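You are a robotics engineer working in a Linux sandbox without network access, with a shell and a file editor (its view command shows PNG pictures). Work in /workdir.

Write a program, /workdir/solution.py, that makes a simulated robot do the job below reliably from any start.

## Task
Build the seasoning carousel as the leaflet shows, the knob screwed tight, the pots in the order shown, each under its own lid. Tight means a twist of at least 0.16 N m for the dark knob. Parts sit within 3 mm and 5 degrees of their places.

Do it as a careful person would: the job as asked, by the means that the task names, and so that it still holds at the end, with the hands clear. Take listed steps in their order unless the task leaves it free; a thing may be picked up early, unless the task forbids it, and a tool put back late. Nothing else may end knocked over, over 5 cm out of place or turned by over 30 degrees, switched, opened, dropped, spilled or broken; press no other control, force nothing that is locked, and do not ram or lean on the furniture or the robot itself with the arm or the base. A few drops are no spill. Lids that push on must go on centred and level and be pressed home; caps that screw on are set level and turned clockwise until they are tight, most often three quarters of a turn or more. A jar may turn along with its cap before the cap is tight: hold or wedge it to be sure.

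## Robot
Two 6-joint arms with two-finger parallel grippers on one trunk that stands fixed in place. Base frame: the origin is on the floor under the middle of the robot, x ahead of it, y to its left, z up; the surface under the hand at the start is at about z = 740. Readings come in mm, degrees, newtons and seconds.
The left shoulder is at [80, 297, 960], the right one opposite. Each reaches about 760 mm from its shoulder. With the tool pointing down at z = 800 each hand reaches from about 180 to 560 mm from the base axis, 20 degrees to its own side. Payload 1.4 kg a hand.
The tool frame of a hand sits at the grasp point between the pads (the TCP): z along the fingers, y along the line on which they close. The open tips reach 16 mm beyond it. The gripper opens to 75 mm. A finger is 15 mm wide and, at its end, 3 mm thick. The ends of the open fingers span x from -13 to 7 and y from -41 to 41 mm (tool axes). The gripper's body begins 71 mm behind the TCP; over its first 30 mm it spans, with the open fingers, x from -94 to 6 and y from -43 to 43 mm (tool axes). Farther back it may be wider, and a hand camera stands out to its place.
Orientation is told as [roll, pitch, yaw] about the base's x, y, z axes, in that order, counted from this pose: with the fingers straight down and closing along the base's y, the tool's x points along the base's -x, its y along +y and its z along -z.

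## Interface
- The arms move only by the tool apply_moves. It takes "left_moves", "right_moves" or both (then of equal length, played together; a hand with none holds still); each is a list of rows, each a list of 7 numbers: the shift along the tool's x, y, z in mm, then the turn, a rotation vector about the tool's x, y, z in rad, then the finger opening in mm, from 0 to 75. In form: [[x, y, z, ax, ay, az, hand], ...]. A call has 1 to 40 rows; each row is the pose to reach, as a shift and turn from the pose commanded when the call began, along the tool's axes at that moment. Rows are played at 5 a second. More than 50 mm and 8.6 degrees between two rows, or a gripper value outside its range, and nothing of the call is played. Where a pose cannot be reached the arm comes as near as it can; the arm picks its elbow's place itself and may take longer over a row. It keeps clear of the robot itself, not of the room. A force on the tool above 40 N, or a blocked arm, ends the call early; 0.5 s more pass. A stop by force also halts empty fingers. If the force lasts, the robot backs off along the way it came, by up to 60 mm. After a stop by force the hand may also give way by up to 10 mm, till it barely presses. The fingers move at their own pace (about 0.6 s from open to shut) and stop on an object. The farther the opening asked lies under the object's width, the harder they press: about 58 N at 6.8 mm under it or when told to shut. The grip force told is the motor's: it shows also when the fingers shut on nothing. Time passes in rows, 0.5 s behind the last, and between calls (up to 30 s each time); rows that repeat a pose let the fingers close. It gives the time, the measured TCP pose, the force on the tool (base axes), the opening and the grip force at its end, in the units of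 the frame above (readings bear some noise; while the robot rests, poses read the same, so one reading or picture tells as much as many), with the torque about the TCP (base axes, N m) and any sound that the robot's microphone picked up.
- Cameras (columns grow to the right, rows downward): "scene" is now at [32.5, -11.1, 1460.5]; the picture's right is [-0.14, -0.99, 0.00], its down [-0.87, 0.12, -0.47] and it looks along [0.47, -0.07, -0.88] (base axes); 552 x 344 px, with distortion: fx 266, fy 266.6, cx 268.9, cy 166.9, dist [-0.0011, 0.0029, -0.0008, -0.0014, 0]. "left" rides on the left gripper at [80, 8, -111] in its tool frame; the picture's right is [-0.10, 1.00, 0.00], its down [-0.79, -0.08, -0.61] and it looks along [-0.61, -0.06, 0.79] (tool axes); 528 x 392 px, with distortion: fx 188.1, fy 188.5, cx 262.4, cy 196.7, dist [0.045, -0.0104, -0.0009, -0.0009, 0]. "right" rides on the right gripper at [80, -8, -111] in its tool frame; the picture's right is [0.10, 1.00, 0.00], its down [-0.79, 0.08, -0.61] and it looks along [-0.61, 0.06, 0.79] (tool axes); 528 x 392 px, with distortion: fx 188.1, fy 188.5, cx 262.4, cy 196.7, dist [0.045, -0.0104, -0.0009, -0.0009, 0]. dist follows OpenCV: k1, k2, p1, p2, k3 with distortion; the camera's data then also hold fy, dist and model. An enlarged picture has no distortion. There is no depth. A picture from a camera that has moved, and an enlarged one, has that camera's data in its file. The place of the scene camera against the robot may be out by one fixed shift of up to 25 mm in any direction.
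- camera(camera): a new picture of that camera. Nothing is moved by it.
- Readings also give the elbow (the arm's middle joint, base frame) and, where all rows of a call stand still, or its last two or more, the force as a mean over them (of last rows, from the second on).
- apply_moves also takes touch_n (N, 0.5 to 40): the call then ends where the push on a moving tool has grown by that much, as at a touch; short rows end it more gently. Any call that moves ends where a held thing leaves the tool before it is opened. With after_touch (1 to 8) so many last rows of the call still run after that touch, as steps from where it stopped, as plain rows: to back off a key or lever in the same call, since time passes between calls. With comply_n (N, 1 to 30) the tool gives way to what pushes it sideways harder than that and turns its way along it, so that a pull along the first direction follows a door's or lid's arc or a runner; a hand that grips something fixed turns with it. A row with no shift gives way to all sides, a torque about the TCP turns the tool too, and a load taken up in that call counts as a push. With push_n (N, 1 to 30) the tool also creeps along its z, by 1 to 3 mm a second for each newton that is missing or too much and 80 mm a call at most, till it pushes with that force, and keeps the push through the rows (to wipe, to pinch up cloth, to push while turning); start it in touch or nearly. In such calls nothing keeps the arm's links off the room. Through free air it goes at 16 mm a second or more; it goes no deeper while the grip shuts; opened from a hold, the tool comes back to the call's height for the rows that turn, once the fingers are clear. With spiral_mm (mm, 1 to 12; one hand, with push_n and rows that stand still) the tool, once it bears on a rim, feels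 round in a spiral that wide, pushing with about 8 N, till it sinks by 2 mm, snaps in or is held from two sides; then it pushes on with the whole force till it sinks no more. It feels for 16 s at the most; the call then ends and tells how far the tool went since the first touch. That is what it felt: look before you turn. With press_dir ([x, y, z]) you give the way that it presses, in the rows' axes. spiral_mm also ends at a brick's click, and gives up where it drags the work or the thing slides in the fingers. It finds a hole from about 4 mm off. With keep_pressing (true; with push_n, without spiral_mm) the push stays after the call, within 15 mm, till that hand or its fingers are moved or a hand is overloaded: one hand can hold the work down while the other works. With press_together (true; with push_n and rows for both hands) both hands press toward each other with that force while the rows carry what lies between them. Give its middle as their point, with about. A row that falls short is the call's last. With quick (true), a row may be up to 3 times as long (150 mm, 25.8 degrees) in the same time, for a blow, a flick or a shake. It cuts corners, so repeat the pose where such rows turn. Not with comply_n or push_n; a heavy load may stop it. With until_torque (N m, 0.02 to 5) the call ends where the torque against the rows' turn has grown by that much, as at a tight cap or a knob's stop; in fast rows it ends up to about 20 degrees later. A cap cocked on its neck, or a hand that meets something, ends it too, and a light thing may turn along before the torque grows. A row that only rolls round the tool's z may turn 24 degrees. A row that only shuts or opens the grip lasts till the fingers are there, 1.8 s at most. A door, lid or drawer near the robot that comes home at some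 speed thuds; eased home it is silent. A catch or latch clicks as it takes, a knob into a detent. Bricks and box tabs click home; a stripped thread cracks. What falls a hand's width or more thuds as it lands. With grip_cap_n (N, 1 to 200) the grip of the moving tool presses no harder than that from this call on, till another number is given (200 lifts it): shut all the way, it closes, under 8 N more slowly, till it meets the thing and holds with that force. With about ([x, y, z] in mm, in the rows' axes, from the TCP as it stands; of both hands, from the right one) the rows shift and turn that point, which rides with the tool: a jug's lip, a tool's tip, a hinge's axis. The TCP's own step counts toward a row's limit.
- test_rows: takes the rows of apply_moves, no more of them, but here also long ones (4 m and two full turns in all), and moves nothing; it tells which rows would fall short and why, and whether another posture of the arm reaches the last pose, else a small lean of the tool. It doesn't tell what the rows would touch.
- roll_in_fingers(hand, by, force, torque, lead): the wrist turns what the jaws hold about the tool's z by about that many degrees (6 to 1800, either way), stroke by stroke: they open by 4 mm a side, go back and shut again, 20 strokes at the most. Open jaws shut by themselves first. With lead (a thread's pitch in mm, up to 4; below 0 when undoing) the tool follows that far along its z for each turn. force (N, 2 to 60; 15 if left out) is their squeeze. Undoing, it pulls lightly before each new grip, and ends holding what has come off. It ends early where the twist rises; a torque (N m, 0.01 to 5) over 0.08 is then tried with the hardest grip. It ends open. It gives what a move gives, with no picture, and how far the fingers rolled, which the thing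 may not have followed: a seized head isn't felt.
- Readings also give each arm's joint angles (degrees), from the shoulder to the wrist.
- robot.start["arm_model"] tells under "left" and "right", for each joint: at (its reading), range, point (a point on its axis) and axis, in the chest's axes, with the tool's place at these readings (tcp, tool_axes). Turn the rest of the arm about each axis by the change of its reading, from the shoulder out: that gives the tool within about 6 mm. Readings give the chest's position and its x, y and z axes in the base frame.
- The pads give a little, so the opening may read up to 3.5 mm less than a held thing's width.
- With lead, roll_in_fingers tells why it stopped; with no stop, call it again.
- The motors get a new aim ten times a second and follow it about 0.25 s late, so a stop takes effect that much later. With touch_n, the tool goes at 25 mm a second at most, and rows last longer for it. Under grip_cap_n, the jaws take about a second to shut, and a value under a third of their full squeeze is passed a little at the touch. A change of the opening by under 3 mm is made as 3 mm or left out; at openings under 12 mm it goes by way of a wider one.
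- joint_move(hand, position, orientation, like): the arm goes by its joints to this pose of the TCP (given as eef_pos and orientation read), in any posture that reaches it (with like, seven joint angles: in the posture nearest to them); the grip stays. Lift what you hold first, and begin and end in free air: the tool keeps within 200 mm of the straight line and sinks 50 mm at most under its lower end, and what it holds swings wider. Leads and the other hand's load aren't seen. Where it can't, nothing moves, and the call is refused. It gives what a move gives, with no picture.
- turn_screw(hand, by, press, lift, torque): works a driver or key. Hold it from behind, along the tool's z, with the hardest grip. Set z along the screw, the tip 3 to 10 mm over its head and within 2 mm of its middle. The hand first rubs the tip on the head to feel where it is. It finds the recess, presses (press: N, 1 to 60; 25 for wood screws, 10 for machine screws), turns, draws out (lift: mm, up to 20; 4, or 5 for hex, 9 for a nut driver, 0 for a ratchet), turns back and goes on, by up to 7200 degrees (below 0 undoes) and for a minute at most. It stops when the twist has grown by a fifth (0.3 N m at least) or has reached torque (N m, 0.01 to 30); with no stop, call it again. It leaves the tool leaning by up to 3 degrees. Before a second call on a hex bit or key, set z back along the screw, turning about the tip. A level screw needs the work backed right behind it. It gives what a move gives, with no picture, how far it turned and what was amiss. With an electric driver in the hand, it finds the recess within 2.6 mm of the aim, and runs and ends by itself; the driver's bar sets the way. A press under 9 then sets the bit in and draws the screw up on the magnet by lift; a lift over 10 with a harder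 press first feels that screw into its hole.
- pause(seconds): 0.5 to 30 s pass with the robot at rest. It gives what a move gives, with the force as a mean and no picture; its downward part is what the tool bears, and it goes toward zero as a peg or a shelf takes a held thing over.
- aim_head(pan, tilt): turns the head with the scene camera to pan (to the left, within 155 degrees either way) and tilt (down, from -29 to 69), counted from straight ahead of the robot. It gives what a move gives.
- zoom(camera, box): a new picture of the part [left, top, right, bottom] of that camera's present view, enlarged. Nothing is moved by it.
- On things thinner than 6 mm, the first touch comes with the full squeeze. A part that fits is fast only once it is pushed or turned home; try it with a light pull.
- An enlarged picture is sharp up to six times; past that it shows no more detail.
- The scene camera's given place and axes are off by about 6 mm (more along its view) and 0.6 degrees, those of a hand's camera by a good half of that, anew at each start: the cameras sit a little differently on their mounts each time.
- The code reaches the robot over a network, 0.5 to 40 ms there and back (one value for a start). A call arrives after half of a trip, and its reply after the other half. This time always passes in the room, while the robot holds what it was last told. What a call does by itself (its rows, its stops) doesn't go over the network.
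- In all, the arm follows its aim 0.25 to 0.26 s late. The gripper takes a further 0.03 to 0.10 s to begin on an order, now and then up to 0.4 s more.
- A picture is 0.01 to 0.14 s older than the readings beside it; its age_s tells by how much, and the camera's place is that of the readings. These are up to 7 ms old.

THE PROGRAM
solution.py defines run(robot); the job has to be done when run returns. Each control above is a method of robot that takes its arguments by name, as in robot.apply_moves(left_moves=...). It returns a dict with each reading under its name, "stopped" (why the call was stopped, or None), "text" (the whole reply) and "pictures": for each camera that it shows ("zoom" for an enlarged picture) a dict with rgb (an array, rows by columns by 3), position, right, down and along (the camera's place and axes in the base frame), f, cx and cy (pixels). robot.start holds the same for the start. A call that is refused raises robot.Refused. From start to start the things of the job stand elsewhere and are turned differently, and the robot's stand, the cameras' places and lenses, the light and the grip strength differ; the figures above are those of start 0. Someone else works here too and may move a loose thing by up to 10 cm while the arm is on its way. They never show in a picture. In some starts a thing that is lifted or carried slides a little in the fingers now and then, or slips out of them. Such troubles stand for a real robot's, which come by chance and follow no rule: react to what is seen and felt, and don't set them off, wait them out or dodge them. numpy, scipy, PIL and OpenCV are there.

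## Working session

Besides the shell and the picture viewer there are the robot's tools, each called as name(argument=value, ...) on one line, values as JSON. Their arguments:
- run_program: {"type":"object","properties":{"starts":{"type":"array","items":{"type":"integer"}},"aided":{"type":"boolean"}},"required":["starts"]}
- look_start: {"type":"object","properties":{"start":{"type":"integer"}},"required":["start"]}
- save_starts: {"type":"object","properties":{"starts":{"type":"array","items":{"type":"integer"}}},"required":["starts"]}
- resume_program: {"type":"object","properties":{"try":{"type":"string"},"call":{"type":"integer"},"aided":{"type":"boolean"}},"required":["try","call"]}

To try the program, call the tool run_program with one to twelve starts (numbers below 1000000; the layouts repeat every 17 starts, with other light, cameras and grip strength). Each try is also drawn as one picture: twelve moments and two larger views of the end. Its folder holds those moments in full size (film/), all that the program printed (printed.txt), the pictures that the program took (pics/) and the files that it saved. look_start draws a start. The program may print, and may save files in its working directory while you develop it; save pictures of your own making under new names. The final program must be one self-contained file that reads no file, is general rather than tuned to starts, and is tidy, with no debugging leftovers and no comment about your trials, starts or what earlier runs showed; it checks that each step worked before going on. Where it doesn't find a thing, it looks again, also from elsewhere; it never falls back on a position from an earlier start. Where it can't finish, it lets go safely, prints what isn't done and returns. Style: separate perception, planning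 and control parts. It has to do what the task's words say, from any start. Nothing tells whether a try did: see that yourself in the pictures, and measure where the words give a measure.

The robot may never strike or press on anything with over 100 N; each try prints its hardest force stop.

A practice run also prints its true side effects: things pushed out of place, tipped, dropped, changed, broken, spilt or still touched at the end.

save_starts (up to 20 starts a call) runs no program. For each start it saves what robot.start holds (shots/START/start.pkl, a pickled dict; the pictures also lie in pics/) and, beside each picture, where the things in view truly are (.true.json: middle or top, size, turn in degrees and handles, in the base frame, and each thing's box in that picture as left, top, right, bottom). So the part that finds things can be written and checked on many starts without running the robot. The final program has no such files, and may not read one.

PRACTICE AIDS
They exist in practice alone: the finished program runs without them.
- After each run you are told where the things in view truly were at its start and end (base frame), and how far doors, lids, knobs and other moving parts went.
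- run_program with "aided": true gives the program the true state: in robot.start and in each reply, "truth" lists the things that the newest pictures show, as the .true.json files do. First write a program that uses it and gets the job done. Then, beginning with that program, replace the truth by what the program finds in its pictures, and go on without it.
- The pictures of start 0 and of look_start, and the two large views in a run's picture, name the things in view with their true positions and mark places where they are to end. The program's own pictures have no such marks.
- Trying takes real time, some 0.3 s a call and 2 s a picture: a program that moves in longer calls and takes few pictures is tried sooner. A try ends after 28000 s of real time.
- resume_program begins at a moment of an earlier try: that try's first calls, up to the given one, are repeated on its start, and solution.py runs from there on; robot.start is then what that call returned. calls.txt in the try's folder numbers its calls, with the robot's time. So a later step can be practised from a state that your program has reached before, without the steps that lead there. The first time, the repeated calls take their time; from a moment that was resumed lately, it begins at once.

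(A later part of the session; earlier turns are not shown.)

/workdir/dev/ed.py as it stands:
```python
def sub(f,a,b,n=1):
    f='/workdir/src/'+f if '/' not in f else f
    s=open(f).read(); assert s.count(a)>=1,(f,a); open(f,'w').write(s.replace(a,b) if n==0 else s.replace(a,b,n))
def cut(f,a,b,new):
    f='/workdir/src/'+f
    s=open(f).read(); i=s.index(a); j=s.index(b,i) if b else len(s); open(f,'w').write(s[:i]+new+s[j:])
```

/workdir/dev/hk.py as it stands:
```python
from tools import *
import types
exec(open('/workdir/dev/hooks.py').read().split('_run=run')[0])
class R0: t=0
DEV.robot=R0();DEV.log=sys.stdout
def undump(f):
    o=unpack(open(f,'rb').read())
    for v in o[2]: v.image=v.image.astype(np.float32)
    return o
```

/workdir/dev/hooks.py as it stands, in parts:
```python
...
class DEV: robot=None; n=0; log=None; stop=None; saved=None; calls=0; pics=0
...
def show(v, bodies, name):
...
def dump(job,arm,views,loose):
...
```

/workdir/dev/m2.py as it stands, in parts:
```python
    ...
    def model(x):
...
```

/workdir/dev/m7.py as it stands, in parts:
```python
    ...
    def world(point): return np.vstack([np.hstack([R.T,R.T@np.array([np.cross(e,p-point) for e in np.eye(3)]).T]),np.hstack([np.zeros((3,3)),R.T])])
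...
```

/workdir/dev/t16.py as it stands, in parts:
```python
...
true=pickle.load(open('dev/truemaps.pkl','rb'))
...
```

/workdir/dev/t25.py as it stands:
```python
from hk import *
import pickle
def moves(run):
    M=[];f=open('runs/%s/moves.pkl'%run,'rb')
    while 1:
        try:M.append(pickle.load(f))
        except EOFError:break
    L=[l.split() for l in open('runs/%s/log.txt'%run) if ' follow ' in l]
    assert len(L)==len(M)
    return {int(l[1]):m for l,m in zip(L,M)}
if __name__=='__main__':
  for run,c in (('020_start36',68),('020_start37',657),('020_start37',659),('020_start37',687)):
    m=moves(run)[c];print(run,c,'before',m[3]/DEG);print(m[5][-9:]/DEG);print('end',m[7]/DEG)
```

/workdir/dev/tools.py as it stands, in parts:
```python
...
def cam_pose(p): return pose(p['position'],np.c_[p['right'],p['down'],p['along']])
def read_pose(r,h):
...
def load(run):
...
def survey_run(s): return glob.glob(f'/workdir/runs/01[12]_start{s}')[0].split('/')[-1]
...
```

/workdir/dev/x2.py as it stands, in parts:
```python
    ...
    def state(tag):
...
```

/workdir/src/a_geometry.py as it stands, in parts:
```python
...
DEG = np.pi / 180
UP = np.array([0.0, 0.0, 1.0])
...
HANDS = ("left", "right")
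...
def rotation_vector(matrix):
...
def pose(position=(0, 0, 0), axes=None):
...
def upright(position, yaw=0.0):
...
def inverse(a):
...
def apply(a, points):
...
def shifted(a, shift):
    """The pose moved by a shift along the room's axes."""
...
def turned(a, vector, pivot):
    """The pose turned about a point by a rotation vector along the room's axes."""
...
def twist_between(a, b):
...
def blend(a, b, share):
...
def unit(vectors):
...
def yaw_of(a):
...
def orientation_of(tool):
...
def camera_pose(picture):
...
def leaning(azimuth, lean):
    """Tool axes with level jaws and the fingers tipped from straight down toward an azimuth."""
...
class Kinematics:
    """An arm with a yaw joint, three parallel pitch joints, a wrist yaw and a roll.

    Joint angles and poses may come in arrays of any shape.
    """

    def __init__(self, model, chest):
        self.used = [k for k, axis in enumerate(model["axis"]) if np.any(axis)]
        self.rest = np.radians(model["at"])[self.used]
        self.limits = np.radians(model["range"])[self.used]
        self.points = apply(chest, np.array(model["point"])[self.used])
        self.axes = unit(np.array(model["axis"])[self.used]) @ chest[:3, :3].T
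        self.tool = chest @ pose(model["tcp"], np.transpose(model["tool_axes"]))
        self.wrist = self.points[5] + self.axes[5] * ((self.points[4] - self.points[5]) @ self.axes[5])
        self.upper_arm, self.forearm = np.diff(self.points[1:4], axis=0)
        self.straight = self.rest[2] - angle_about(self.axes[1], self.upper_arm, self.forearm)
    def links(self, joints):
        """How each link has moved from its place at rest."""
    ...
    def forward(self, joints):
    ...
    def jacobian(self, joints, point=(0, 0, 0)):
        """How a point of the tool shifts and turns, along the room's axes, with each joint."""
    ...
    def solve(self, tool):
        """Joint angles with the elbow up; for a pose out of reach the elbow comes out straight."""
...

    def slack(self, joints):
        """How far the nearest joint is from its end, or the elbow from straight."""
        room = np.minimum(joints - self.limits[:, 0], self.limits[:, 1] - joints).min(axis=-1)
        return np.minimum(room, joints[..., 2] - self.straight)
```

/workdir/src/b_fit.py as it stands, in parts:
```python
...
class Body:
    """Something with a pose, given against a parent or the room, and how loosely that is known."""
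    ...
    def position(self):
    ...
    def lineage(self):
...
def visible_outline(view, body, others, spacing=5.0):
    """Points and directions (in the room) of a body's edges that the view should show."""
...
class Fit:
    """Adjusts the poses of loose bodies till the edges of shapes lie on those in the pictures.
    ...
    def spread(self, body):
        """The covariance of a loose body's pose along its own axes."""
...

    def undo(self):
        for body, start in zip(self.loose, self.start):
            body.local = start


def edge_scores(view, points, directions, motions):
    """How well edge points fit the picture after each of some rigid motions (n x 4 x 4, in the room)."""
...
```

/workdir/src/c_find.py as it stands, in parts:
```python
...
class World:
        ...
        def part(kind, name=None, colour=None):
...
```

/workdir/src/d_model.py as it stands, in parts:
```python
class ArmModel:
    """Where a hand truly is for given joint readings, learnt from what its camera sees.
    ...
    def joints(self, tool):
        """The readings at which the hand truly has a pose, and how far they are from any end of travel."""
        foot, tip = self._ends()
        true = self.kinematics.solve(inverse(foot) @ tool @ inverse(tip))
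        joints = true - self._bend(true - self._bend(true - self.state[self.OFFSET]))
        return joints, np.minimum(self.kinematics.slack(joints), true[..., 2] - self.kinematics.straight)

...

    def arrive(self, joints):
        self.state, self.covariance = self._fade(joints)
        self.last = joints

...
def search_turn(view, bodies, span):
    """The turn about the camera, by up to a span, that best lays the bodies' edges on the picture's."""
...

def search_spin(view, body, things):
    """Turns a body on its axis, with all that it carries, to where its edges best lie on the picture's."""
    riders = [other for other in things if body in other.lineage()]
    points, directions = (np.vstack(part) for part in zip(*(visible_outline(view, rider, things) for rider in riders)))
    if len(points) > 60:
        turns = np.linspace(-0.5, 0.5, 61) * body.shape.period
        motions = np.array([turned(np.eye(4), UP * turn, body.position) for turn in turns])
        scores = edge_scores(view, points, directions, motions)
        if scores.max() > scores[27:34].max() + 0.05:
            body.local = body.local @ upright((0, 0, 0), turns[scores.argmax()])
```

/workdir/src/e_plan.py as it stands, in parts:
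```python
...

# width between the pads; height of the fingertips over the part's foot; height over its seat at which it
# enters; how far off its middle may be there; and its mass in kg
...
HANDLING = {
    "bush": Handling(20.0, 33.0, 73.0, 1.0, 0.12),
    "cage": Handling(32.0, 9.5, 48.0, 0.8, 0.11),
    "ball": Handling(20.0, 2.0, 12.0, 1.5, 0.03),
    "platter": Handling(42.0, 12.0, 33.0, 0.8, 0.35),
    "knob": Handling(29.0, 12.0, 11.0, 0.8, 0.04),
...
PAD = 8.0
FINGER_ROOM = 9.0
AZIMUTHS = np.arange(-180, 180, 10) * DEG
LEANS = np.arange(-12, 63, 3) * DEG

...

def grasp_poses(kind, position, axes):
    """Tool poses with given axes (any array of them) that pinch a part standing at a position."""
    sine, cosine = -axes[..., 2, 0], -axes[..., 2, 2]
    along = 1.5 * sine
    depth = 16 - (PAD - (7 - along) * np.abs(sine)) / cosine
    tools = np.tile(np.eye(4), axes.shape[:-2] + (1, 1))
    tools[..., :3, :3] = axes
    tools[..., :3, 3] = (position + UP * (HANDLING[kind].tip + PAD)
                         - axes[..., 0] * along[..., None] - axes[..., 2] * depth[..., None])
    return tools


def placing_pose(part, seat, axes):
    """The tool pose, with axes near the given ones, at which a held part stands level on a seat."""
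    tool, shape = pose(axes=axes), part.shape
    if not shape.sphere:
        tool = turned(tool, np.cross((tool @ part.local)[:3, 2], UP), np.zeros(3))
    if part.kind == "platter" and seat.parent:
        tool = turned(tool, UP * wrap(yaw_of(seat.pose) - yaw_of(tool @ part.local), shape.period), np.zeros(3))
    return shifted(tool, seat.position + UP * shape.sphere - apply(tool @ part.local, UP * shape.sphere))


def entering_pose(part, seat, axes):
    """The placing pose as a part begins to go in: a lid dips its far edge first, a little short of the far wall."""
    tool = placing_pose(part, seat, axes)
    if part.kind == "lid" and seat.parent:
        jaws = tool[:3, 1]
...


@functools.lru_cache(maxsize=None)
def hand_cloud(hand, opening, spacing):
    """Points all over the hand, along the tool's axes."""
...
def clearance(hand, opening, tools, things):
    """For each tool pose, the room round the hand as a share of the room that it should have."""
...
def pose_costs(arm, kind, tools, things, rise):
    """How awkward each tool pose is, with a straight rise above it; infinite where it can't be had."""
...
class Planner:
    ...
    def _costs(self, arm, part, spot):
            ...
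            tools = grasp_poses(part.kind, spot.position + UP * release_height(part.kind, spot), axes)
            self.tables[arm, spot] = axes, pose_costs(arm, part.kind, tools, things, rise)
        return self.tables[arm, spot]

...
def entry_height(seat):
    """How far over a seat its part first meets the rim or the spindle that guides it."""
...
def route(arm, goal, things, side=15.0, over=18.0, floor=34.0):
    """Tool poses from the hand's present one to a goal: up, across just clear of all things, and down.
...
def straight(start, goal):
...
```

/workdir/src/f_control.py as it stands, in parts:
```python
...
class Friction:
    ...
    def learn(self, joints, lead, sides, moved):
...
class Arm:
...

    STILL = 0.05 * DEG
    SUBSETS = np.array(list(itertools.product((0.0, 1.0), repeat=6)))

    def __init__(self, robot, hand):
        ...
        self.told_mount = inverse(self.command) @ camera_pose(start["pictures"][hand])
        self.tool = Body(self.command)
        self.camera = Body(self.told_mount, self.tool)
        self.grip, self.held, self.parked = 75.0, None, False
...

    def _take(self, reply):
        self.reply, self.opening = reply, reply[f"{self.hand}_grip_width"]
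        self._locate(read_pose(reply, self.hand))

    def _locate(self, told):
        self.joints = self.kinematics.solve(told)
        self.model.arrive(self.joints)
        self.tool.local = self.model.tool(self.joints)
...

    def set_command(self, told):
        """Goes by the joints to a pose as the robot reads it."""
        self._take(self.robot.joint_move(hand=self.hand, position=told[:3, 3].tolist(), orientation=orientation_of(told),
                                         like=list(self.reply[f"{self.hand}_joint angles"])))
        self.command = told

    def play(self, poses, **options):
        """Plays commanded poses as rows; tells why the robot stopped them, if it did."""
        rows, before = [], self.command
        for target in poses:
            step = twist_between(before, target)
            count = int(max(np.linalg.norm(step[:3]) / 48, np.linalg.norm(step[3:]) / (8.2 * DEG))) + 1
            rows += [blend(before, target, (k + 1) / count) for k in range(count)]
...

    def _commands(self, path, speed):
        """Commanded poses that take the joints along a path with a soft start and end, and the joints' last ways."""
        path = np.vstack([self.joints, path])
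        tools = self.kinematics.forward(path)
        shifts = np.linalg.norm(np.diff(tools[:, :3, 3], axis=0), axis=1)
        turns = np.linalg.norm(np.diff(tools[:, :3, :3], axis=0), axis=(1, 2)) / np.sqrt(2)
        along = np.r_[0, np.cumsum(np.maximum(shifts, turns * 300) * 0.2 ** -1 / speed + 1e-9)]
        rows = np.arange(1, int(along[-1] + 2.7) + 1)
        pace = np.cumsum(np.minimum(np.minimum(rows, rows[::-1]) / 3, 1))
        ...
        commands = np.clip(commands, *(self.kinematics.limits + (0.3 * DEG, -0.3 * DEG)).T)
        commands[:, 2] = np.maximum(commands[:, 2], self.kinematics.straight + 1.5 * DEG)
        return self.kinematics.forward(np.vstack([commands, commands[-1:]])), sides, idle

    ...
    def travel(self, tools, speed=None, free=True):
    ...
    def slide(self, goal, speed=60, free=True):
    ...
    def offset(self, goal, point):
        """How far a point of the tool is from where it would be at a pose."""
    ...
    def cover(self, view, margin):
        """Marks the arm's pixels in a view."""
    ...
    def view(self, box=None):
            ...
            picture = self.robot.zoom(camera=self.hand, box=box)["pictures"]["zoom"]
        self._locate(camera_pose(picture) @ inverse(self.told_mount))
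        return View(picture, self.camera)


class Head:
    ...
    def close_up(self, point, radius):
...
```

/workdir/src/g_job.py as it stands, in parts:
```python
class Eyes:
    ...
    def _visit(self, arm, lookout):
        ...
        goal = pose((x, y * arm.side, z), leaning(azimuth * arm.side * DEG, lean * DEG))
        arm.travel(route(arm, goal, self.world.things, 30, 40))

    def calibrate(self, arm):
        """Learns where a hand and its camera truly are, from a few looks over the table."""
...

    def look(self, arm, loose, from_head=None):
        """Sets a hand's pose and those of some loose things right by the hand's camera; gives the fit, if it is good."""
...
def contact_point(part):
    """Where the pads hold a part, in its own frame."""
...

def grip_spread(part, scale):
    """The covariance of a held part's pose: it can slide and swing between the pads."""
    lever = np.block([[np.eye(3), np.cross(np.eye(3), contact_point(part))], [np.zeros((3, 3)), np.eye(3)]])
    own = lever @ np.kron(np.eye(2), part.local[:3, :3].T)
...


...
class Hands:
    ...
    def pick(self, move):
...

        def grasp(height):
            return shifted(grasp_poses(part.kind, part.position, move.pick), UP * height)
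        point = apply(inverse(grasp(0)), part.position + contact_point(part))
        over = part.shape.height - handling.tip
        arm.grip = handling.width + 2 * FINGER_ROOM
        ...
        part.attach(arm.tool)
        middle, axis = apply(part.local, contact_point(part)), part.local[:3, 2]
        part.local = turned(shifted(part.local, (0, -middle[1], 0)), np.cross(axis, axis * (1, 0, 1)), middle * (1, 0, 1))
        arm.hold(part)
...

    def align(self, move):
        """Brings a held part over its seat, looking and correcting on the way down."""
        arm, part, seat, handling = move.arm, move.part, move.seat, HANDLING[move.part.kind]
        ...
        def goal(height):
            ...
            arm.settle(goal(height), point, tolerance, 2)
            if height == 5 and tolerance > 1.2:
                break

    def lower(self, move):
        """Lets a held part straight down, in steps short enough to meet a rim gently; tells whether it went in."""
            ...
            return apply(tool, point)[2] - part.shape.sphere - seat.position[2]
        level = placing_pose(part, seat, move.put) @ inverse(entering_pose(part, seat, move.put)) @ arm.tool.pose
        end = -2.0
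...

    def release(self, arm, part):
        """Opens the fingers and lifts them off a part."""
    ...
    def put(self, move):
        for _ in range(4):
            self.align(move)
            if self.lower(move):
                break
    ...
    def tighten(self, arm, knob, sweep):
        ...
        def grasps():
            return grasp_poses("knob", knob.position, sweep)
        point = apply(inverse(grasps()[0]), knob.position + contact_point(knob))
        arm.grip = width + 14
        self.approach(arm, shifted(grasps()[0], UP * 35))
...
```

```bash
cd /workdir && cat > dev/t29.py <<'E'
from tools import *
for s in (19,23):
    st,log=pickle.load(open(f'runs/{survey_run(s)}/log.pkl','rb'))
    for h in HANDS:
        K=Kinematics(st['arm_model'][h],pose(st['chest position'],np.transpose(st['chest axes'])))
        M0=inverse(read_pose(st,h))@cam_pose(st['pictures'][h]);last=st
        print(s,h,M0[:3,3])
        for n,k,r in log:
            if n=='camera' and k['camera']==h:
                own=r if h+'_eef_pos' in r else last
                M=inverse(read_pose(own,h))@cam_pose(r['pictures'][h]);q=np.radians(own[h+'_joint angles'])[K.used]
                print('  ',own is r,twist_between(np.eye(4),M@inverse(M0))/np.r_[1,1,1,DEG,DEG,DEG],'FK',twist_between(K.forward(q),read_pose(own,h))/np.r_[1,1,1,DEG,DEG,DEG],'prev',twist_between(read_pose(last,h),read_pose(own,h))/np.r_[1,1,1,DEG,DEG,DEG])
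            if 'time_s' in r: last=r
print(r.keys())
E
OMP_NUM_THREADS=1 python dev/t29.py
```

```text
19 left [  79.75    7.28 -110.7 ]
   False [-0.31  0.37  0.08  0.01  0.05  0.01] FK [-0.44  0.02 -0.38 -0.01 -0.11 -0.11] prev [0. 0. 0. 0. 0. 0.]
   False [-0.08  0.06  0.31 -0.01  0.04 -0.04] FK [-0.08 -0.03 -0.07  0.01 -0.02 -0.02] prev [0. 0. 0. 0. 0. 0.]
   False [-0.1  -0.1   0.49 -0.    0.   -0.  ] FK [ 0.    0.2   0.27 -0.04  0.02 -0.07] prev [0. 0. 0. 0. 0. 0.]
19 right [  80.19   -8.52 -109.75]
   False [ 0.79 -0.19 -0.26  0.05 -0.    0.  ] FK [-0.12  0.16 -0.06 -0.    0.   -0.01] prev [0. 0. 0. 0. 0. 0.]
   False [ 1.11  0.02 -0.32 -0.02 -0.01  0.03] FK [-0.03  0.13  0.26 -0.07  0.09 -0.04] prev [0. 0. 0. 0. 0. 0.]
   False [ 1.05 -0.22 -0.27 -0.05 -0.04  0.03] FK [-0.33  0.45  0.12  0.   -0.02 -0.02] prev [0. 0. 0. 0. 0. 0.]
23 left [  81.33    8.18 -111.22]
   False [-0.49 -0.24 -0.07 -0.06 -0.05 -0.04] FK [ 0.21 -0.09  0.13  0.01  0.01 -0.03] prev [0. 0. 0. 0. 0. 0.]
   False [-0.28 -0.17  0.13 -0.09 -0.04 -0.02] FK [ 0.44 -0.09 -0.27  0.04  0.06 -0.06] prev [0. 0. 0. 0. 0. 0.]
   False [-0.4  -0.18 -0.29 -0.01 -0.01 -0.  ] FK [-0.03  0.58  0.3  -0.07 -0.02 -0.12] prev [0. 0. 0. 0. 0. 0.]
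23 right [  80.43   -7.31 -109.86]
   False [ 0.09 -0.16  0.01  0.09  0.05  0.04] FK [-0.44  0.11 -0.36 -0.05 -0.1  -0.12] prev [0. 0. 0. 0. 0. 0.]
   False [ 0.61  0.04 -0.41  0.05 -0.03 -0.03] FK [-0.51 -0.13 -0.14  0.02  0.02 -0.01] prev [0. 0. 0. 0. 0. 0.]
   False [ 0.63 -0.01 -0.16  0.07  0.02  0.02] FK [-0.03 -0.15  0.29 -0.07  0.02 -0.03] prev [0. 0. 0. 0. 0. 0.]
dict_keys(['stopped', 'text', 'time_s', 'left_eef_pos', 'left_orientation', 'left_force', 'left_torque', 'left_grip_width', 'left_finger_force', 'left_joint angles', 'left_elbow', 'right_eef_pos', 'right_orientation', 'right_force', 'right_torque', 'right_grip_width', 'right_finger_force', 'right_joint angles', 'right_elbow', 'chest position', 'chest axes', 'head pan, tilt', 'truth', 'pictures'])
```

```bash
cd /workdir && cd dev && cat > p1.py <<'E'
from ed import *
sub('a_geometry.py','''    def slack(self, joints):
        """How far the nearest joint is from its end, or the elbow from straight."""
        room = np.minimum(joints - self.limits[:, 0], self.limits[:, 1] - joints).min(axis=-1)
        return np.minimum(room, joints[..., 2] - self.straight)''','''    def read(self, reply, hand):
        """The joint angles that best agree with both their own readings and that of the tool's pose."""
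        joints, told = np.radians(reply[f"{hand}_joint angles"])[self.used], read_pose(reply, hand)
        tool = self.forward(joints)
        misfit = np.r_[told[:3, 3] - tool[:3, 3], rotation_vector(told[:3, :3] @ tool[:3, :3].T), np.zeros(6)]
        noise = np.r_[[0.28] * 3, [0.05 * DEG] * 9]
        effect = np.vstack([self.jacobian(joints), np.eye(6)])
        return joints + np.linalg.lstsq(effect / noise[:, None], misfit / noise, rcond=None)[0]

    def slack(self, joints):
        """How far the nearest joint is from its end; the elbow gains little reach as it comes straight."""
        room = np.minimum(joints - self.limits[:, 0], self.limits[:, 1] - joints).min(axis=-1)
        return np.minimum(room, 0.65 * (joints[..., 2] - self.straight - self.LEAST_BEND))''')
sub('a_geometry.py','''    Joint angles and poses may come in arrays of any shape.
    """
''','''    Joint angles and poses may come in arrays of any shape.
    """

    LEAST_BEND = 12 * DEG
''')
sub('d_model.py','return joints, np.minimum(self.kinematics.slack(joints), true[..., 2] - self.kinematics.straight)','return joints, np.minimum(self.kinematics.slack(joints), self.kinematics.slack(true) + 2 * DEG)')
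sub('f_control.py','''        self._locate(read_pose(reply, self.hand))

    def _locate(self, told):
        self.joints = self.kinematics.solve(told)
''','''        self._locate(self.kinematics.read(reply, self.hand))

    def _locate(self, joints):
        self.joints = joints
''')
sub('f_control.py','''        self._locate(camera_pose(picture) @ inverse(self.told_mount))
''','''        if self.sighted is not self.reply:
            self.sighted, self.sightings = self.reply, self.sightings + 1
            mount = inverse(self.kinematics.forward(self.joints)) @ camera_pose(picture)
            self.told_mount = blend(self.told_mount, mount, 1 / self.sightings)
        self._locate(self.kinematics.solve(camera_pose(picture) @ inverse(self.told_mount)))
''')
sub('f_control.py','''        self.tool = Body(self.command)
''','''        self.sighted, self.sightings = start, 1
        self.tool = Body(self.command)
''')
sub('f_control.py','''        along = np.r_[0, np.cumsum(np.maximum(shifts, turns * 300) * 0.2 ** -1 / speed + 1e-9)]
''','''        times = np.maximum(np.maximum(shifts, turns * 300) / speed, np.abs(np.diff(path, axis=0)).max(axis=1) / self.RATE)
        along = np.r_[0, np.cumsum(times / self.ROW_TIME + 1e-9)]
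''')
sub('f_control.py','''        path = np.vstack([self.joints, path])
''','''        path = np.vstack([self.joints, path])
        path[1:, 2] = np.maximum(path[1:, 2], self.kinematics.straight + self.kinematics.LEAST_BEND)
''')
sub('f_control.py','''        commands[:, 2] = np.maximum(commands[:, 2], self.kinematics.straight + 1.5 * DEG)
''','')
sub('f_control.py','''    STILL = 0.05 * DEG
''','''    STILL, RATE, ROW_TIME = 0.05 * DEG, 55 * DEG, 0.2
''')
E
python p1.py; cd ..; sed -i 's/^M={/note=lambda *a,**k:0\nM={/' dev/t16.py; (OMP_NUM_THREADS=1 python dev/t16.py 17 18 19 20 21 22 23 24 25 > /tmp/a.txt &  OMP_NUM_THREADS=1 python dev/t16.py 26 27 28 29 30 31 32 33 > /tmp/b.txt; wait); cat /tmp/a.txt /tmp/b.txt
```

```text
17 base [505.  50.]:  20s
18 base [505.  -0.]:  ball 6 l 2.8 0/51>-10/33 | red lid l 3.2 -40/54>-20/54 | 20s
19 base [555. -50.]:  platter r 3.7 30/54>29/54 | 16s
20 base [ 505. -100.]:  ball 8 l 4.0 -20/51>-40/15 R | 15s
21 base [505.  50.]:  14s
22 base [505.  -0.]:  18s
23 base [ 505. -200.]:  ball 2 l 9.1 -20/54>-50/54 | 21s
24 base [ 505. -200.]:  green lid r 8.7 40/57>20/57 | 18s
25 base [505.  -0.]:  14s
26 base [505.   0.]:  15s
27 base [ 505. -200.]:  15s
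28 base [505.  -0.]:  FAIL bush | 20s
29 base [505.   0.]:  knob l 6.8 -40/54>-30/54 | 21s
30 base [505. 200.]:  ball 8 l 3.2 100/0>-20/18 | green lid r 3.0 10/18>30/18 R | 23s
31 base [ 505. -100.]:  cage l 3.9 -40/54>-40/54 | 21s
32 base [505. 100.]:  red lid l 3.0 -10/30>-30/30 | 20s
33 base [505. 200.]:  FAIL ball 8 | 17s
```

```bash
cd /workdir && cat > dev/lay.py <<'E'
from tools import *
note=lambda *a,**k:0
M={**pickle.load(open('/workdir/dev/map_a.pkl','rb')),**pickle.load(open('/workdir/dev/map_b.pkl','rb'))}
class FA:
    def __init__(s,st,h):
        s.hand=h;s.side=1 if h=='left' else -1;s.kinematics=Kinematics(st['arm_model'][h],pose(st['chest position'],np.transpose(st['chest axes'])));s.model=ArmModel(s.kinematics)
true=pickle.load(open('/workdir/dev/truemaps.pkl','rb'))
def al(R): return '%d/%d'%(round(np.arctan2(R[0,1],R[1,1])/-DEG),round(np.arcsin(-R[2,0])/DEG))
def layout(s):
    st=pickle.load(open(f'/workdir/runs/{survey_run(s)}/log.pkl','rb'))[0];A=[FA(st,h) for h in HANDS]
    T=true[s][0]@inverse(M[s][0]);T=upright([T[0,3]+T[0,2]*740,T[1,3]+T[1,2]*740,0],yaw_of(T))
    B={n:Body(upright((T@p)[:3,3],yaw_of(T@p)),name=n,kind=k) for n,k,c,p in M[s][1]}
    return A,B
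E
cat > dev/t30.py <<'E'
from lay import *
for s in range(17,34):
    A,B=layout(s)
    far=sorted(((min(np.linalg.norm(b.position[:2]-a.kinematics.points[0][:2]) for a in A),n,b) for n,b in B.items() if b.kind not in('tray',)),key=lambda x:-x[0])[:4]
    print(s,s%17,['%s %.0f %s'%(n,d,b.position.round()) for d,n,b in far if d>655])
K=A[0].kinematics;print(K.points,K.tool[:3,3],K.wrist,np.linalg.norm(K.upper_arm),np.linalg.norm(K.forearm))
for s,n in ((33,'ball 8'),(28,'bush'),(23,'ball 2'),(24,'green lid'),(29,'knob')):
    A,B=layout(s);b=B[n];a=min(A,key=lambda a:np.linalg.norm(b.position[:2]-a.kinematics.points[0][:2]));ray=b.position-a.kinematics.points[0];az=np.arctan2(ray[1],ray[0])
    print(s,n,b.position,np.linalg.norm(ray[:2]),az/DEG)
    for lean in range(45,76,3):
        t=grasp_poses(b.kind,b.position,leaning(az,lean*DEG))[None];q,sl=a.model.joints(t)
        P=hand_cloud(a.hand,40,9.)@t[0,:3,:3].T+t[0,:3,3];w=apply(t[0]@inverse(a.kinematics.tool),a.kinematics.points[3])
        print('  ',lean,'bend %.0f'%((q[0,2]-a.kinematics.straight)/DEG),'margin %.0f'%(np.linalg.norm(K.upper_arm)+np.linalg.norm(K.forearm)-np.linalg.norm(w-apply(a.kinematics.links(q[0])[0],a.kinematics.points[1]))),'room %.2f'%clearance(a.hand,40,t,list(B.values()))[0],'cam %.0f'%(P[hand_cloud(a.hand,40,9.)[:,0]>50,2].min()-740),end=';')
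    print()
E
OMP_NUM_THREADS=1 python dev/t30.py
```

```text
17 0 ['platter 656 [ 690. -117.  740.]']
18 1 ['red lid 692 [697.  29. 740.]', 'ball 6 691 [749. 347. 740.]']
19 2 ['platter 694 [ 740. -167.  740.]', 'green pot 665 [ 699. -484.  740.]']
20 3 ['blue pot 699 [ 742. -451.  740.]', 'cage 677 [685. -40. 740.]', 'ball 8 673 [701.  95. 740.]']
21 4 ['platter 662 [690. -98. 740.]']
22 5 ['green lid 664 [ 724. -305.  740.]']
23 6 ['ball 2 699 [733. 112. 740.]', 'cage 677 [674. -15. 740.]']
24 7 ['green lid 692 [ 733. -142.  740.]', 'cage 673 [699.  86. 740.]']
25 8 ['cage 660 [694. 115. 740.]', 'bush 656 [714. 250. 740.]']
26 9 ['green pot 687 [690.  27. 740.]']
27 10 ['cage 682 [695. -52. 740.]']
28 11 ['bush 728 [729.  12. 740.]']
29 12 ['knob 699 [691.   0. 740.]']
30 13 ['platter 676 [668.  -5. 740.]', 'knob 666 [685. 531. 740.]']
31 14 ['cage 694 [709.  55. 740.]', 'bush 669 [689. -75. 740.]', 'blue lid 669 [ 717. -423.  740.]']
32 15 ['platter 673 [685. -50. 740.]']
33 16 ['ball 8 716 [774. 243. 740.]', 'platter 672 [691.  67. 740.]', 'ball 4 667 [651. 608. 740.]', 'cage 657 [705. 424. 740.]']
[[  60.12  299.78  919.3 ]
 [  79.52  304.67  960.2 ]
 [ 107.62  311.66 1222.6 ]
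 [ 351.15  372.76 1198.6 ]
 [ 391.05  382.84 1125.5 ]
 [ 353.35  373.76 1089.4 ]] [311.75 376.58 957.6 ] [ 352.71  373.17 1124.64] 263.9931249104793 252.2175449884484
33 ball 8 [774.33 242.84 740.  ] 716.4770478252935 -4.55789235658817
   45 bend 0 margin -35 room 1.00 cam 29;   48 bend 0 margin -24 room 1.00 cam 21;   51 bend 0 margin -14 room 1.00 cam 12;   54 bend 0 margin -5 room 0.31 cam 4;   57 bend 14 margin 4 room -0.42 cam -5;   60 bend 24 margin 12 room -1.14 cam -14;   63 bend 31 margin 19 room -1.85 cam -22;   66 bend 35 margin 24 room -2.57 cam -31;   69 bend 39 margin 29 room -3.27 cam -39;   72 bend 41 margin 33 room -3.97 cam -48;   75 bend 42 margin 35 room -4.65 cam -56;
28 bush [729.06  12.41 740.  ] 728.0372660168758 -23.26553587982793
   45 bend 0 margin -47 room 1.00 cam 60;   48 bend 0 margin -36 room 1.00 cam 52;   51 bend 0 margin -26 room 1.00 cam 43;   54 bend 0 margin -16 room 1.00 cam 35;   57 bend 0 margin -7 room 1.00 cam 26;   60 bend 10 margin 2 room 1.00 cam 17;   63 bend 22 margin 9 room 0.73 cam 9;   66 bend 29 margin 16 room 0.02 cam 0;   69 bend 33 margin 22 room -0.69 cam -8;   72 bend 37 margin 26 room -1.38 cam -17;   75 bend 39 margin 29 room -2.07 cam -25;
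23 ball 2 [732.94 112.18 740.  ] 698.7529377403827 -15.599138903056854
   45 bend 0 margin -17 room 0.98 cam 29;   48 bend 0 margin -6 room 0.35 cam 21;   51 bend 14 margin 4 room -0.14 cam 12;   54 bend 26 margin 13 room -0.35 cam 4;   57 bend 33 margin 22 room -0.42 cam -5;   60 bend 39 margin 29 room -1.14 cam -14;   63 bend 43 margin 36 room -1.85 cam -22;   66 bend 47 margin 42 room -2.57 cam -31;   69 bend 49 margin 47 room -3.27 cam -39;   72 bend 51 margin 50 room -3.97 cam -48;   75 bend 52 margin 52 room -4.65 cam -56;
24 green lid [ 733.12 -141.56  740.  ] 691.5234373323377 13.239009728906774
   45 bend 0 margin -10 room 1.00 cam 41;   48 bend 7 margin 1 room 1.00 cam 33;   51 bend 24 margin 11 room 0.66 cam 24;   54 bend 33 margin 21 room -0.03 cam 16;   57 bend 39 margin 30 room -0.42 cam 7;   60 bend 44 margin 38 room -0.50 cam -2;   63 bend 48 margin 45 room -0.85 cam -10;   66 bend 51 margin 51 room -1.57 cam -19;   69 bend 54 margin 56 room -2.27 cam -27;   72 bend 56 margin 59 room -2.97 cam -36;   75 bend 57 margin 62 room -3.65 cam -44;
29 knob [691.47   0.49 740.  ] 698.8222887291257 -25.384764543865174
   45 bend 0 margin -17 room 1.00 cam 39;   48 bend 0 margin -6 room 1.00 cam 31;   51 bend 14 margin 4 room 0.48 cam 22;   54 bend 26 margin 13 room -0.08 cam 14;   57 bend 34 margin 22 room -0.49 cam 5;   60 bend 39 margin 30 room -0.31 cam -4;   63 bend 44 margin 37 room -1.02 cam -12;   66 bend 47 margin 43 room -1.73 cam -21;   69 bend 50 margin 48 room -2.44 cam -29;   72 bend 52 margin 52 room -3.13 cam -38;   75 bend 53 margin 54 room -3.82 cam -46;
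```

```bash
cd /workdir && cat > dev/t31.py <<'E'
from hk import *
import re
for r in range(34,40):
    run='020_start%d'%r;L=[l for l in open('runs/%s/log.txt'%run) if l[0]!='#'];last=None;out=[];seen=set()
    for l in L:
        t=l[12:]
        if t.startswith('MOVE'): name=t.split(' cost')[0][5:];done=False
        if t.startswith('look'): last=int(l[:4])
        if t.startswith(('lower','release at')) and not done and name not in seen:
            done=True;seen.add(name)
            job,arm,views,loose=undump('runs/%s/d_%04d.bin'%(run,last));p=arm.held
            if not p: continue
            Fit(views,job.world.things,{arm.tool:arm.model.spread(arm.joints),**loose},reaches=(12,9,6,4,3,2,2))
            ax=job.move.pick;nom=inverse(grasp_poses(p.kind,np.zeros(3),ax));c=UP*(HANDLING[p.kind].tip+PAD)
            d=ax@(apply(p.local,c)-apply(nom,c));az=unit(np.cross(ax[:,1],UP));sw=0 if p.shape.sphere else np.cross(nom[:3,2],p.local[:3,2])[1]/DEG
            out.append('%s %.0f,%.0f,%.0f'%(p.kind[:3],d@az,d[2],sw))
    print(r,' | '.join(out),flush=True)
E
OMP_NUM_THREADS=1 python dev/t31.py
```

```text
34 bus 0,-2,1 | cag -1,1,0 | bal -0,-1,0 | bal 1,1,0 | bal -2,2,0 | bal 2,-0,0 | bal -0,0,0 | bal 1,1,0 | bal -1,0,0 | bal -2,-3,0 | pla 1,0,-0 | kno -2,2,-1 | pot 2,3,1 | pot 0,1,1 | pot 1,1,-0 | pot -1,1,-0 | lid 4,0,1
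35 bus 2,-1,0 | cag 0,-2,0 | bal 0,1,0 | bal 0,2,0 | bal 1,0,0 | bal 1,0,0 | bal -3,1,0 | bal -0,2,0 | bal 1,-0,0 | bal -2,-2,0 | pla -0,1,0 | kno 1,4,-3 | pot 1,0,-1 | pot 1,1,-1 | pot -0,1,-0 | pot -2,3,-1 | lid -2,0,-2
36 bus 1,-1,1
37 bus -0,-2,1 | cag -0,-1,0 | bal 2,2,0 | bal -0,-0,0 | bal 1,2,0 | bal 0,-1,0 | bal 2,4,0 | bal 0,1,0 | bal 1,1,0 | bal 1,4,0 | bal 1,3,0 | pla 1,-1,-1 | kno -0,1,-1 | pot 1,0,-0 | pot 1,2,-0 | pot 2,3,-1 | pot 3,1,1
38 bus 1,-1,0 | cag 1,-1,-1 | bal 1,2,0 | bal -1,1,0 | bal -2,-1,0 | bal -0,2,0 | bal -0,2,0 | bal 2,1,0 | bal -2,-0,0 | bal 1,1,0 | pla -2,-3,1 | kno -7,-5,-1 | pot -1,-0,2 | pot 3,0,0 | pot 1,1,-0 | pot -0,2,1 | lid 1,0,0
39 bus 1,0,1 | cag -1,-2,0 | bal 2,2,0 | bal 0,1,0 | bal 0,0,0 | bal 0,-2,0 | bal 5,0,0 | bal -1,1,0 | bal 0,1,0 | bal -1,-1,0 | pla 1,2,-1 | kno -1,1,-2 | pot -1,-1,-1 | pot 1,-0,2 | pot 2,0,-1 | pot 3,5,0 | lid -1,-1,1 | lid 0,0,-1
```

```bash
cd /workdir && cat > dev/t32.py <<'E'
from t25 import *
M=moves('020_start34')
for c in (680,682): print(c,M[c][0],M[c][3]/DEG);print((M[c][5]/DEG).round(0))
E
OMP_NUM_THREADS=1 python dev/t32.py; awk '($1=="#" && $2>=645 && $2<=657) || ($1!="#" && $1>=640 && $1<=657)' runs/020_start34/log.txt | cut -c1-200
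```

```text
 641  997.1 look 0.80 639 |  0.00 [-1.16 -2.01 -0.7   0.11 -0.1   0.23] | red lid 0.86 [ 2.13 -0.42  1.28  0.16 -0.09 -0.25] | red pot 0.25 [ 3.    0.6  -0.17  0.07 -0.02  2.47] | platter 0.77 [-0.14 
 641  997.1 align 5 [-32.03 -27.11 -10.52] tilt 6.3
 645 1001.5 look 0.82 646 |  0.00 [ 0.53 -0.2   0.16 -0.09 -0.01  0.03] | red lid 0.86 [-0.05 -0.43 -0.24  0.28 -0.07  0.01] | red pot 0.00 [ 5.19  0.62  0.11 -0.04 -0.01  4.46] | platter 0.81 [-0.03 
 645 1001.5 align 5 [-34.54 -25.81 -10.36] tilt 5.5
#   646 1003.5 follow right 4 miss [-0.08 -0.47  0.4   0.22 -0.23 -0.08] sides [-0.07  1.   -1.    1.   -1.   -1.  ] lead [ 0.1   1.05  1.49  1.25 -1.27 -0.27] F [0.1, 0.1, 3.2]
#   647 1004.6 follow right 3 miss [ 0.02 -0.75  0.77 -0.58  0.43 -0.3 ] sides [-0.46 -1.    1.    1.   -1.   -1.  ] lead [ 0.11 -1.68  1.49  0.67 -0.84 -0.52] F [0.7, -0.6, -3.0]
#   648 1006.0 follow right 4 miss [-0.01 -0.7   0.   -0.6   0.36 -0.1 ] sides [-0.41 -1.    1.    0.52  1.    1.  ] lead [ 0.1  -1.63  1.49  0.08  0.6   0.4 ] F [0.9, -0.2, -2.0]
#   649 1007.7 follow right 6 miss [ -0.11 -12.42  26.01 -18.13   0.48  -0.09] sides [ 1. -1.  1. -1.  1.  1.] lead [  0.31 -13.28  26.3  -18.6    0.88   0.38] F [-6.7, -5.4, -3.5]
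 649 1007.7 lower to -2.0: 2.0 [-42.81 -24.2 ] [-6.7, -5.4, -3.5]
#   652 1012.0 follow right 5 miss [-0.23  0.79 -3.7   0.64 -0.05 -0.02] sides [ 0.71 -1.   -1.    1.    0.74  0.44] lead [ 0.17 -0.04 -2.87  1.71  0.18  0.27] F [-0.8, -0.4, -3.0]
 654 1012.0 look 0.81 1188 |  0.00 [ 0.9  -1.04  0.94  0.1   0.13  0.12] | red lid 0.50 [ 4.16 -5.83 -0.55 -1.7   0.33 -4.82] | red pot 0.55 [-5.79 -0.76  0.49 -0.15 -0.21 -4.82] | platter 0.79 [ 0.28
 654 1012.0 seated red lid [ 0.68 -1.19 -1.08] tilt 1.7
#   654 1012.0 checkpoint
 654 1012.0 MOVE green lid left cost 0.0 -50/15 -20/15 [297.74 -18.75 740.  ] -> [517.14 116.09 812.58]
 655 1019.2 stopped stopped in row 23 (right hand): the arm was blocked; the commanded pose is now the measured one time_s: 1019.2
 656 1020.2 TROUBLE the right arm was stopped (stopped in row 23 (right hand): the arm was blocked; the commanded pose is now the measured one)Traceback (most recent call last):
  File "/workdir/dev/t32.py", line 3, in <module>
    for c in (680,682): print(c,M[c][0],M[c][3]/DEG);print((M[c][5]/DEG).round(0))
                                ~^^^
KeyError: 680
```

```bash
cd /workdir && sed -i 's/(680,682)/(679,681)/' dev/t32.py && OMP_NUM_THREADS=1 python dev/t32.py | cut -c1-60 | paste - - - | column -t | cut -c1-200
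```

```text
bash: column: command not found
```

```bash
cd /workdir && OMP_NUM_THREADS=1 python dev/t32.py | cut -c1-60 | tr -d '\n' | sed 's/  */ /g;s/\.//g' | cut -c1-2400
```

```text
679 right [-7325 5669 237 7663 8959 353][[-72 48 39 70 90 4] [-71 40 54 64 91 4] [-68 31 70 59 91 5] [-65 24 82 56 91 5] [-62 17 91 54 91 6] [-58 12 99 53 91 6] [-53 7 106 52 91 7] [-46 4 110 54 91 8] [-38 7 109 55 89 8] [-30 8 108 55 89 9] [-22 9 108 56 89 9] [-14 10 107 56 89 10] [ -6 11 107 57 89 11] [ 2 12 106 57 89 11] [ 10 14 105 58 89 12] [ 18 15 105 59 88 12] [ 26 17 104 59 88 13] [ 30 21 99 61 88 13] [ 32 23 96 62 88 13] [ 32 23 96 62 88 13]]681 right [-7306 6056 1895 7934 8965 362][[-72 51 36 71 89 3] [-69 44 51 65 88 2] [-66 36 65 59 88 0] [-62 30 76 56 88 -1] [-57 25 84 53 88 -2] [-52 21 91 52 88 -4] [-47 19 96 51 88 -5] [-40 16 100 50 87 -6] [-34 15 102 49 87 -8] [-27 15 104 49 87 -9] [-23 17 104 51 87 -9] [-20 18 102 51 87 -10] [-20 18 102 51 87 -10]]
```

```bash
cd /workdir/dev && cat > p2.py <<'E'
from ed import *
cut('d_model.py','def search_spin(',None,'''def search_motions(view, body, things, motions, sizes):
    """Moves a body, with all that it carries, by a motion that fits the picture clearly better than those of size 1."""
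    riders = [other for other in things if body in other.lineage()]
    points, directions = (np.vstack(part) for part in zip(*(visible_outline(view, one, things) for one in riders)))
    if len(points) > 12:
        scores = edge_scores(view, points, directions, motions) - 0.02 * np.sqrt(sizes)
        if scores.max() > scores[sizes <= 1].max() + 0.05:
            note("searched", body.name, "%.2f %.2f" % (scores.max(), scores[sizes <= 1].max()), "%.1f" % sizes[scores.argmax()])  # dbg
            body.local = body.local @ inverse(body.pose) @ motions[scores.argmax()] @ body.pose


def search_spin(view, body, things):
    """Finds how far the cage or the platter has spun on the bush."""
    turns = np.linspace(-0.5, 0.5, 61) * body.shape.period
    motions = np.array([turned(np.eye(4), UP * turn, body.position) for turn in turns])
    search_motions(view, body, things, motions, np.abs(turns) / (3 * DEG))


def search_slide(view, part, things):
    """Finds how far a held part has slid between the pads."""
    steps = np.arange(-11.0, 12.0)
    shifts = np.array(list(itertools.product(steps, [0.0], steps))) @ part.parent.pose[:3, :3].T
    search_motions(view, part, things, np.array([pose(shift) for shift in shifts]), np.linalg.norm(shifts, axis=1) / 2.5)
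''')
sub('d_model.py','''    def arrive(self, joints):''','''    def loosen(self):
        """Allows for a hand that is much farther from its expected place than it should be."""
        self.covariance[self.NEAR, self.NEAR] += np.diag(np.square([5.0] * 3 + [1.2 * DEG] * 3))

    def arrive(self, joints):''')
sub('b_fit.py','''    def undo(self):''','''    def surprise(self, body):
        """By how many standard deviations a loose body was moved."""
        k = self.loose.index(body)
        return np.linalg.norm(self.state[6 * k:6 * k + 6])

    def undo(self):''')
cut('g_job.py','    def look(self, arm, loose','def grip_spread','''    def _fit(self, arm, loose, from_head):
        views, things = [arm.view()], self.world.things
        arm.cover(views[0], 2)
        if from_head is not None:
            views.append(self.head.close_up(from_head.position, from_head.shape.radius + 25))
            arm.cover(views[1], 5)
            loose = {**loose, self.head.camera: self.HEAD_SPREAD / 200}
        spread = arm.model.spread(arm.joints)
        doubt = np.sqrt(np.diag(spread)[3:].max())
        dump(DEV.job, arm, views, loose)  # dbg
        before = {body: body.pose for body in [arm.tool, *loose]}  # dbg
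        if doubt > 0.7 * DEG:
            fixed = [body for body in things if body is not arm.held]
            arm.tool.local = search_turn(views[0], fixed, min(3 * doubt, 10 * DEG)) @ arm.tool.local
        for body in loose:
            if body is arm.held:
                search_slide(views[0], body, things)
            elif body.kind == "platter" and body.parent is self.world.base:
                search_spin(views[0], body, things)
        fit = Fit(views, things, {arm.tool: spread, **loose}, reaches=(12, 9, 6, 4, 3, 2, 2))
        note("look %.2f %d" % (fit.agreement(), sum(fit.support.values())), *["| %s %.2f %s" % (body.name, fit.agreement(body) if body.kind else fit.surprise(body), twist_between(before[body], body.pose) / np.r_[1, 1, 1, DEG, DEG, DEG]) for body in before if body is not self.head.camera and body.kind != "base"])  # dbg
        for view in views:  # dbg
            show(view, things, "look")  # dbg
        return fit

    def look(self, arm, loose, from_head=None):
        """Sets a hand's pose and those of some loose things right by the hand's camera; gives the fit, if it is good.

        A picture that is far from what was expected may have caught the arm before it was at rest, and is taken again.
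        """
        before = {body: body.local for body in [self.head.camera, *loose]}
        for attempt in range(3):
            if attempt == 2:
                arm.model.loosen()
            fit = self._fit(arm, loose, from_head)
            moved = [None] + [body for body in self.world.loose if body in fit.samples]
            agreement = max(fit.agreement(*(other for other in fit.samples if other is not body)) for body in moved)
            if agreement > 0.55 and (attempt or fit.surprise(arm.tool) < 4):
                arm.model.learn(arm.joints, arm.tool.pose, fit.spread(arm.tool))
                return fit
            for body, local in before.items():
                body.local = local
            arm.rest()
        return None


''')
sub('g_job.py','''        arm.travel(route(arm, goal, self.world.things, 30, 40))
''','''        arm.travel(route(arm, goal, self.world.things, 30, 40))
        arm.rest()
''')
sub('g_job.py','np.cross(np.eye(3), contact_point(part))]','np.cross(np.eye(3), apply(inverse(part.local), PAD_MIDDLE))]')
sub('g_job.py','''        point = apply(inverse(grasp(0)), part.position + contact_point(part))
''','''        point = PAD_MIDDLE
''')
sub('g_job.py','''        middle, axis = apply(part.local, contact_point(part)), part.local[:3, 2]
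''','''        axis = part.local[:3, 2]
        middle = part.local[:3, 3] + axis * ((PAD_MIDDLE - part.local[:3, 3]) @ axis)
''')
sub('g_job.py','''        point = apply(inverse(grasps()[0]), knob.position + contact_point(knob))
''','''        point = PAD_MIDDLE
''')
sub('g_job.py','''            if height == 5 and tolerance > 1.2:
                break
''','''            if height == 5 and tolerance > 1.2:
                break
        return np.linalg.norm(arm.offset(goal(height), point)[:2]) < tolerance + 2
''')
sub('g_job.py','"""Brings a held part over its seat, looking and correcting on the way down."""','"""Brings a held part over its seat, looking and correcting on the way down; tells whether it got there."""')
sub('g_job.py','''            self.align(move)
            if self.lower(move):''','''            if self.align(move) and self.lower(move):''')
cut('g_job.py','        level = placing_pose(part, seat, move.put) @','    def release(','''        level, end = arm.tool.pose, -2.0
        if dips(seat):
            level = placing_pose(part, seat, move.put)
            dipped = shifted(entering_pose(part, seat, move.put), UP * (entry_height(seat) - 4.5))
            forward = np.cross(dipped[:3, 1], UP)
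            arm.slide(dipped, 30, free=False)
            note("dipped", arm.offset(dipped, point), arm.reply[arm.hand + "_force"])  # dbg
            arm.slide(shifted(dipped, forward * (DIP_SHORT + 2.5) - UP * 2), 20, free=False)
            note("forward", part.position - seat.position, arm.reply[arm.hand + "_force"])  # dbg
        for stop in [*np.arange(entry_height(seat) - 7, end + 4, -18), end]:
            arm.slide(shifted(level, UP * (stop - height(level))), free=False)
            reached = height(arm.tool.pose)
            note("lower to %.1f: %.1f" % (stop, reached), (part.position - seat.position)[:2], arm.reply[arm.hand + "_force"])  # dbg
            if reached > max(stop, 0) + 4:
                return not seat.parent or reached < entry_height(seat) - 8
        return True

''')
cut('e_plan.py','# width between the pads','AZIMUTHS =','''# width between the pads; height of the fingertips over the part's foot, as a rule and for a hand that leans far out;
# height over its seat at which it enters; how far off its middle may be there; and its mass in kg
Handling = collections.namedtuple("Handling", "width tip high entry tolerance mass")
HANDLING = {
    "bush": Handling(20.0, 33.0, 43.0, 73.0, 1.0, 0.12),
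    "cage": Handling(32.0, 9.5, 12.0, 48.0, 0.8, 0.11),
    "ball": Handling(20.0, 2.0, 4.5, 12.0, 1.5, 0.03),
    "platter": Handling(42.0, 12.0, 17.0, 33.0, 0.8, 0.35),
    "knob": Handling(29.0, 12.0, 21.0, 11.0, 0.8, 0.04),
    "pot": Handling(45.0, 22.0, 31.0, 6.5, 0.9, 0.06),
    "lid": Handling(15.0, 14.0, 18.0, 6.5, 1.0, 0.02),
}
PLATFORM = (182.0, 470.0, 853.0)  # the front, half width and top of the space that the robot's own body takes
PAD_MIDDLE = np.array([0.0, 0.0, 9.0])
FINGER_ROOM = 9.0
DIP, DIP_SHORT = 9 * DEG, 2.5  # a lid goes in with its far edge dipped, and a little short of the pot's far wall
''')
sub('e_plan.py','LEANS = np.arange(-12, 63, 3) * DEG','LEANS = np.arange(-12, 70, 3) * DEG')
cut('e_plan.py','def grasp_poses(','def placing_pose','''def grasp_poses(kind, position, axes):
    """Tool poses with given axes (any array of them) that pinch a part standing at a position.

    A hand that leans far out pinches higher and with the ends of its pads, to keep its camera off the table.
    """
    sine, cosine, handling = -axes[..., 2, 0], -axes[..., 2, 2], HANDLING[kind]
    far = np.clip((np.arcsin(sine) - 42 * DEG) / (12 * DEG), 0, 1)
    pinched, along = 8 - 2.5 * far, 1.5 * sine + 1.5 * far
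    depth = np.minimum(16 - (pinched - (7 - along) * np.abs(sine)) / cosine, 13)
    height = handling.tip + far * (handling.high - handling.tip) + pinched
    tools = np.tile(np.eye(4), axes.shape[:-2] + (1, 1))
    tools[..., :3, :3] = axes
    tools[..., :3, 3] = (position + UP * height[..., None] - axes[..., 0] * along[..., None]
                         - axes[..., 2] * depth[..., None])
    return tools


''')
cut('e_plan.py','def entering_pose(','@functools','''def dips(seat):
    return seat.kind == "lid" and seat.parent is not None


def entering_pose(part, seat, axes):
    """The placing pose as a part begins to go in."""
    tool = placing_pose(part, seat, axes)
    if dips(seat):
        jaws = tool[:3, 1]
        tool = shifted(turned(tool, DIP * jaws, seat.position), DIP_SHORT * np.cross(UP, jaws) + 3 * UP)
    return tool


''')
sub('e_plan.py','''            self.tables[arm, spot] = axes, pose_costs(arm, part.kind, tools, things, rise)
''','''            costs = pose_costs(arm, part.kind, tools, things, rise)
            if spot is not part and dips(spot):
                steps = round(DIP / (LEANS[1] - LEANS[0]))
                costs = np.maximum(costs, np.pad(costs, ((0, 0), (steps, 0)), constant_values=np.inf)[:, :-steps])
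            self.tables[arm, spot] = axes, costs
''')
cut('f_control.py','    def set_command(','    def play(','''    def set_command(self, told):
        """Goes by the joints, with the elbow up, to a pose as the robot reads it."""
        like = np.array(self.reply[f"{self.hand}_joint angles"])
        like[self.kinematics.used] = self.kinematics.solve(told) / DEG
        self._take(self.robot.joint_move(hand=self.hand, position=told[:3, 3].tolist(),
                                         orientation=orientation_of(told), like=like.tolist()))
        self.command = told

    def rest(self):
        self._take(self.robot.pause(seconds=0.7))

''')
E
python p2.py; cd ..; grep -n "PAD\b\|contact_point" src/*.py; cat > dev/t33.py <<'E'
from hk import *
DEV.log=open('/dev/null','w')
for r in (34,38,39):
    run='020_start%d'%r;L=[l for l in open('runs/%s/log.txt'%run) if l[0]!='#'];n=0
    for a,l in zip(L,L[1:]):
        if l[12:].startswith('align') and int(a[:4])<660:
            job,arm,views,loose=undump('runs/%s/d_%04d.bin'%(run,int(a[:4])));p=arm.held;t=p.local.copy();n+=1
            search_slide(views[0],p,job.world.things)
            if not np.allclose(t,p.local):
                d=arm.tool.pose[:3,:3]@(p.local-t)[:3,3]
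                f=Fit(views,job.world.things,{arm.tool:arm.model.spread(arm.joints),**loose},reaches=(12,9,6,4,3,2,2))
                print(r,a[:4],p.name,d,arm.tool.pose[:3,:3]@(p.local-t)[:3,3],'%.2f'%f.agreement(p),'was',a.split('|')[2][:50])
    print(n)
E
OMP_NUM_THREADS=1 python dev/t33.py
```

```text
50Traceback (most recent call last):
  File "/workdir/dev/t33.py", line 8, in <module>
    search_slide(views[0],p,job.world.things)
    ~~~~~~~~~~~~^^^^^^^^^^^^^^^^^^^^^^^^^^^^^
  File "<string>", line 1070, in search_slide
  File "<string>", line 1055, in search_motions
NameError: name 'note' is not defined. Did you mean: 'None'?
```

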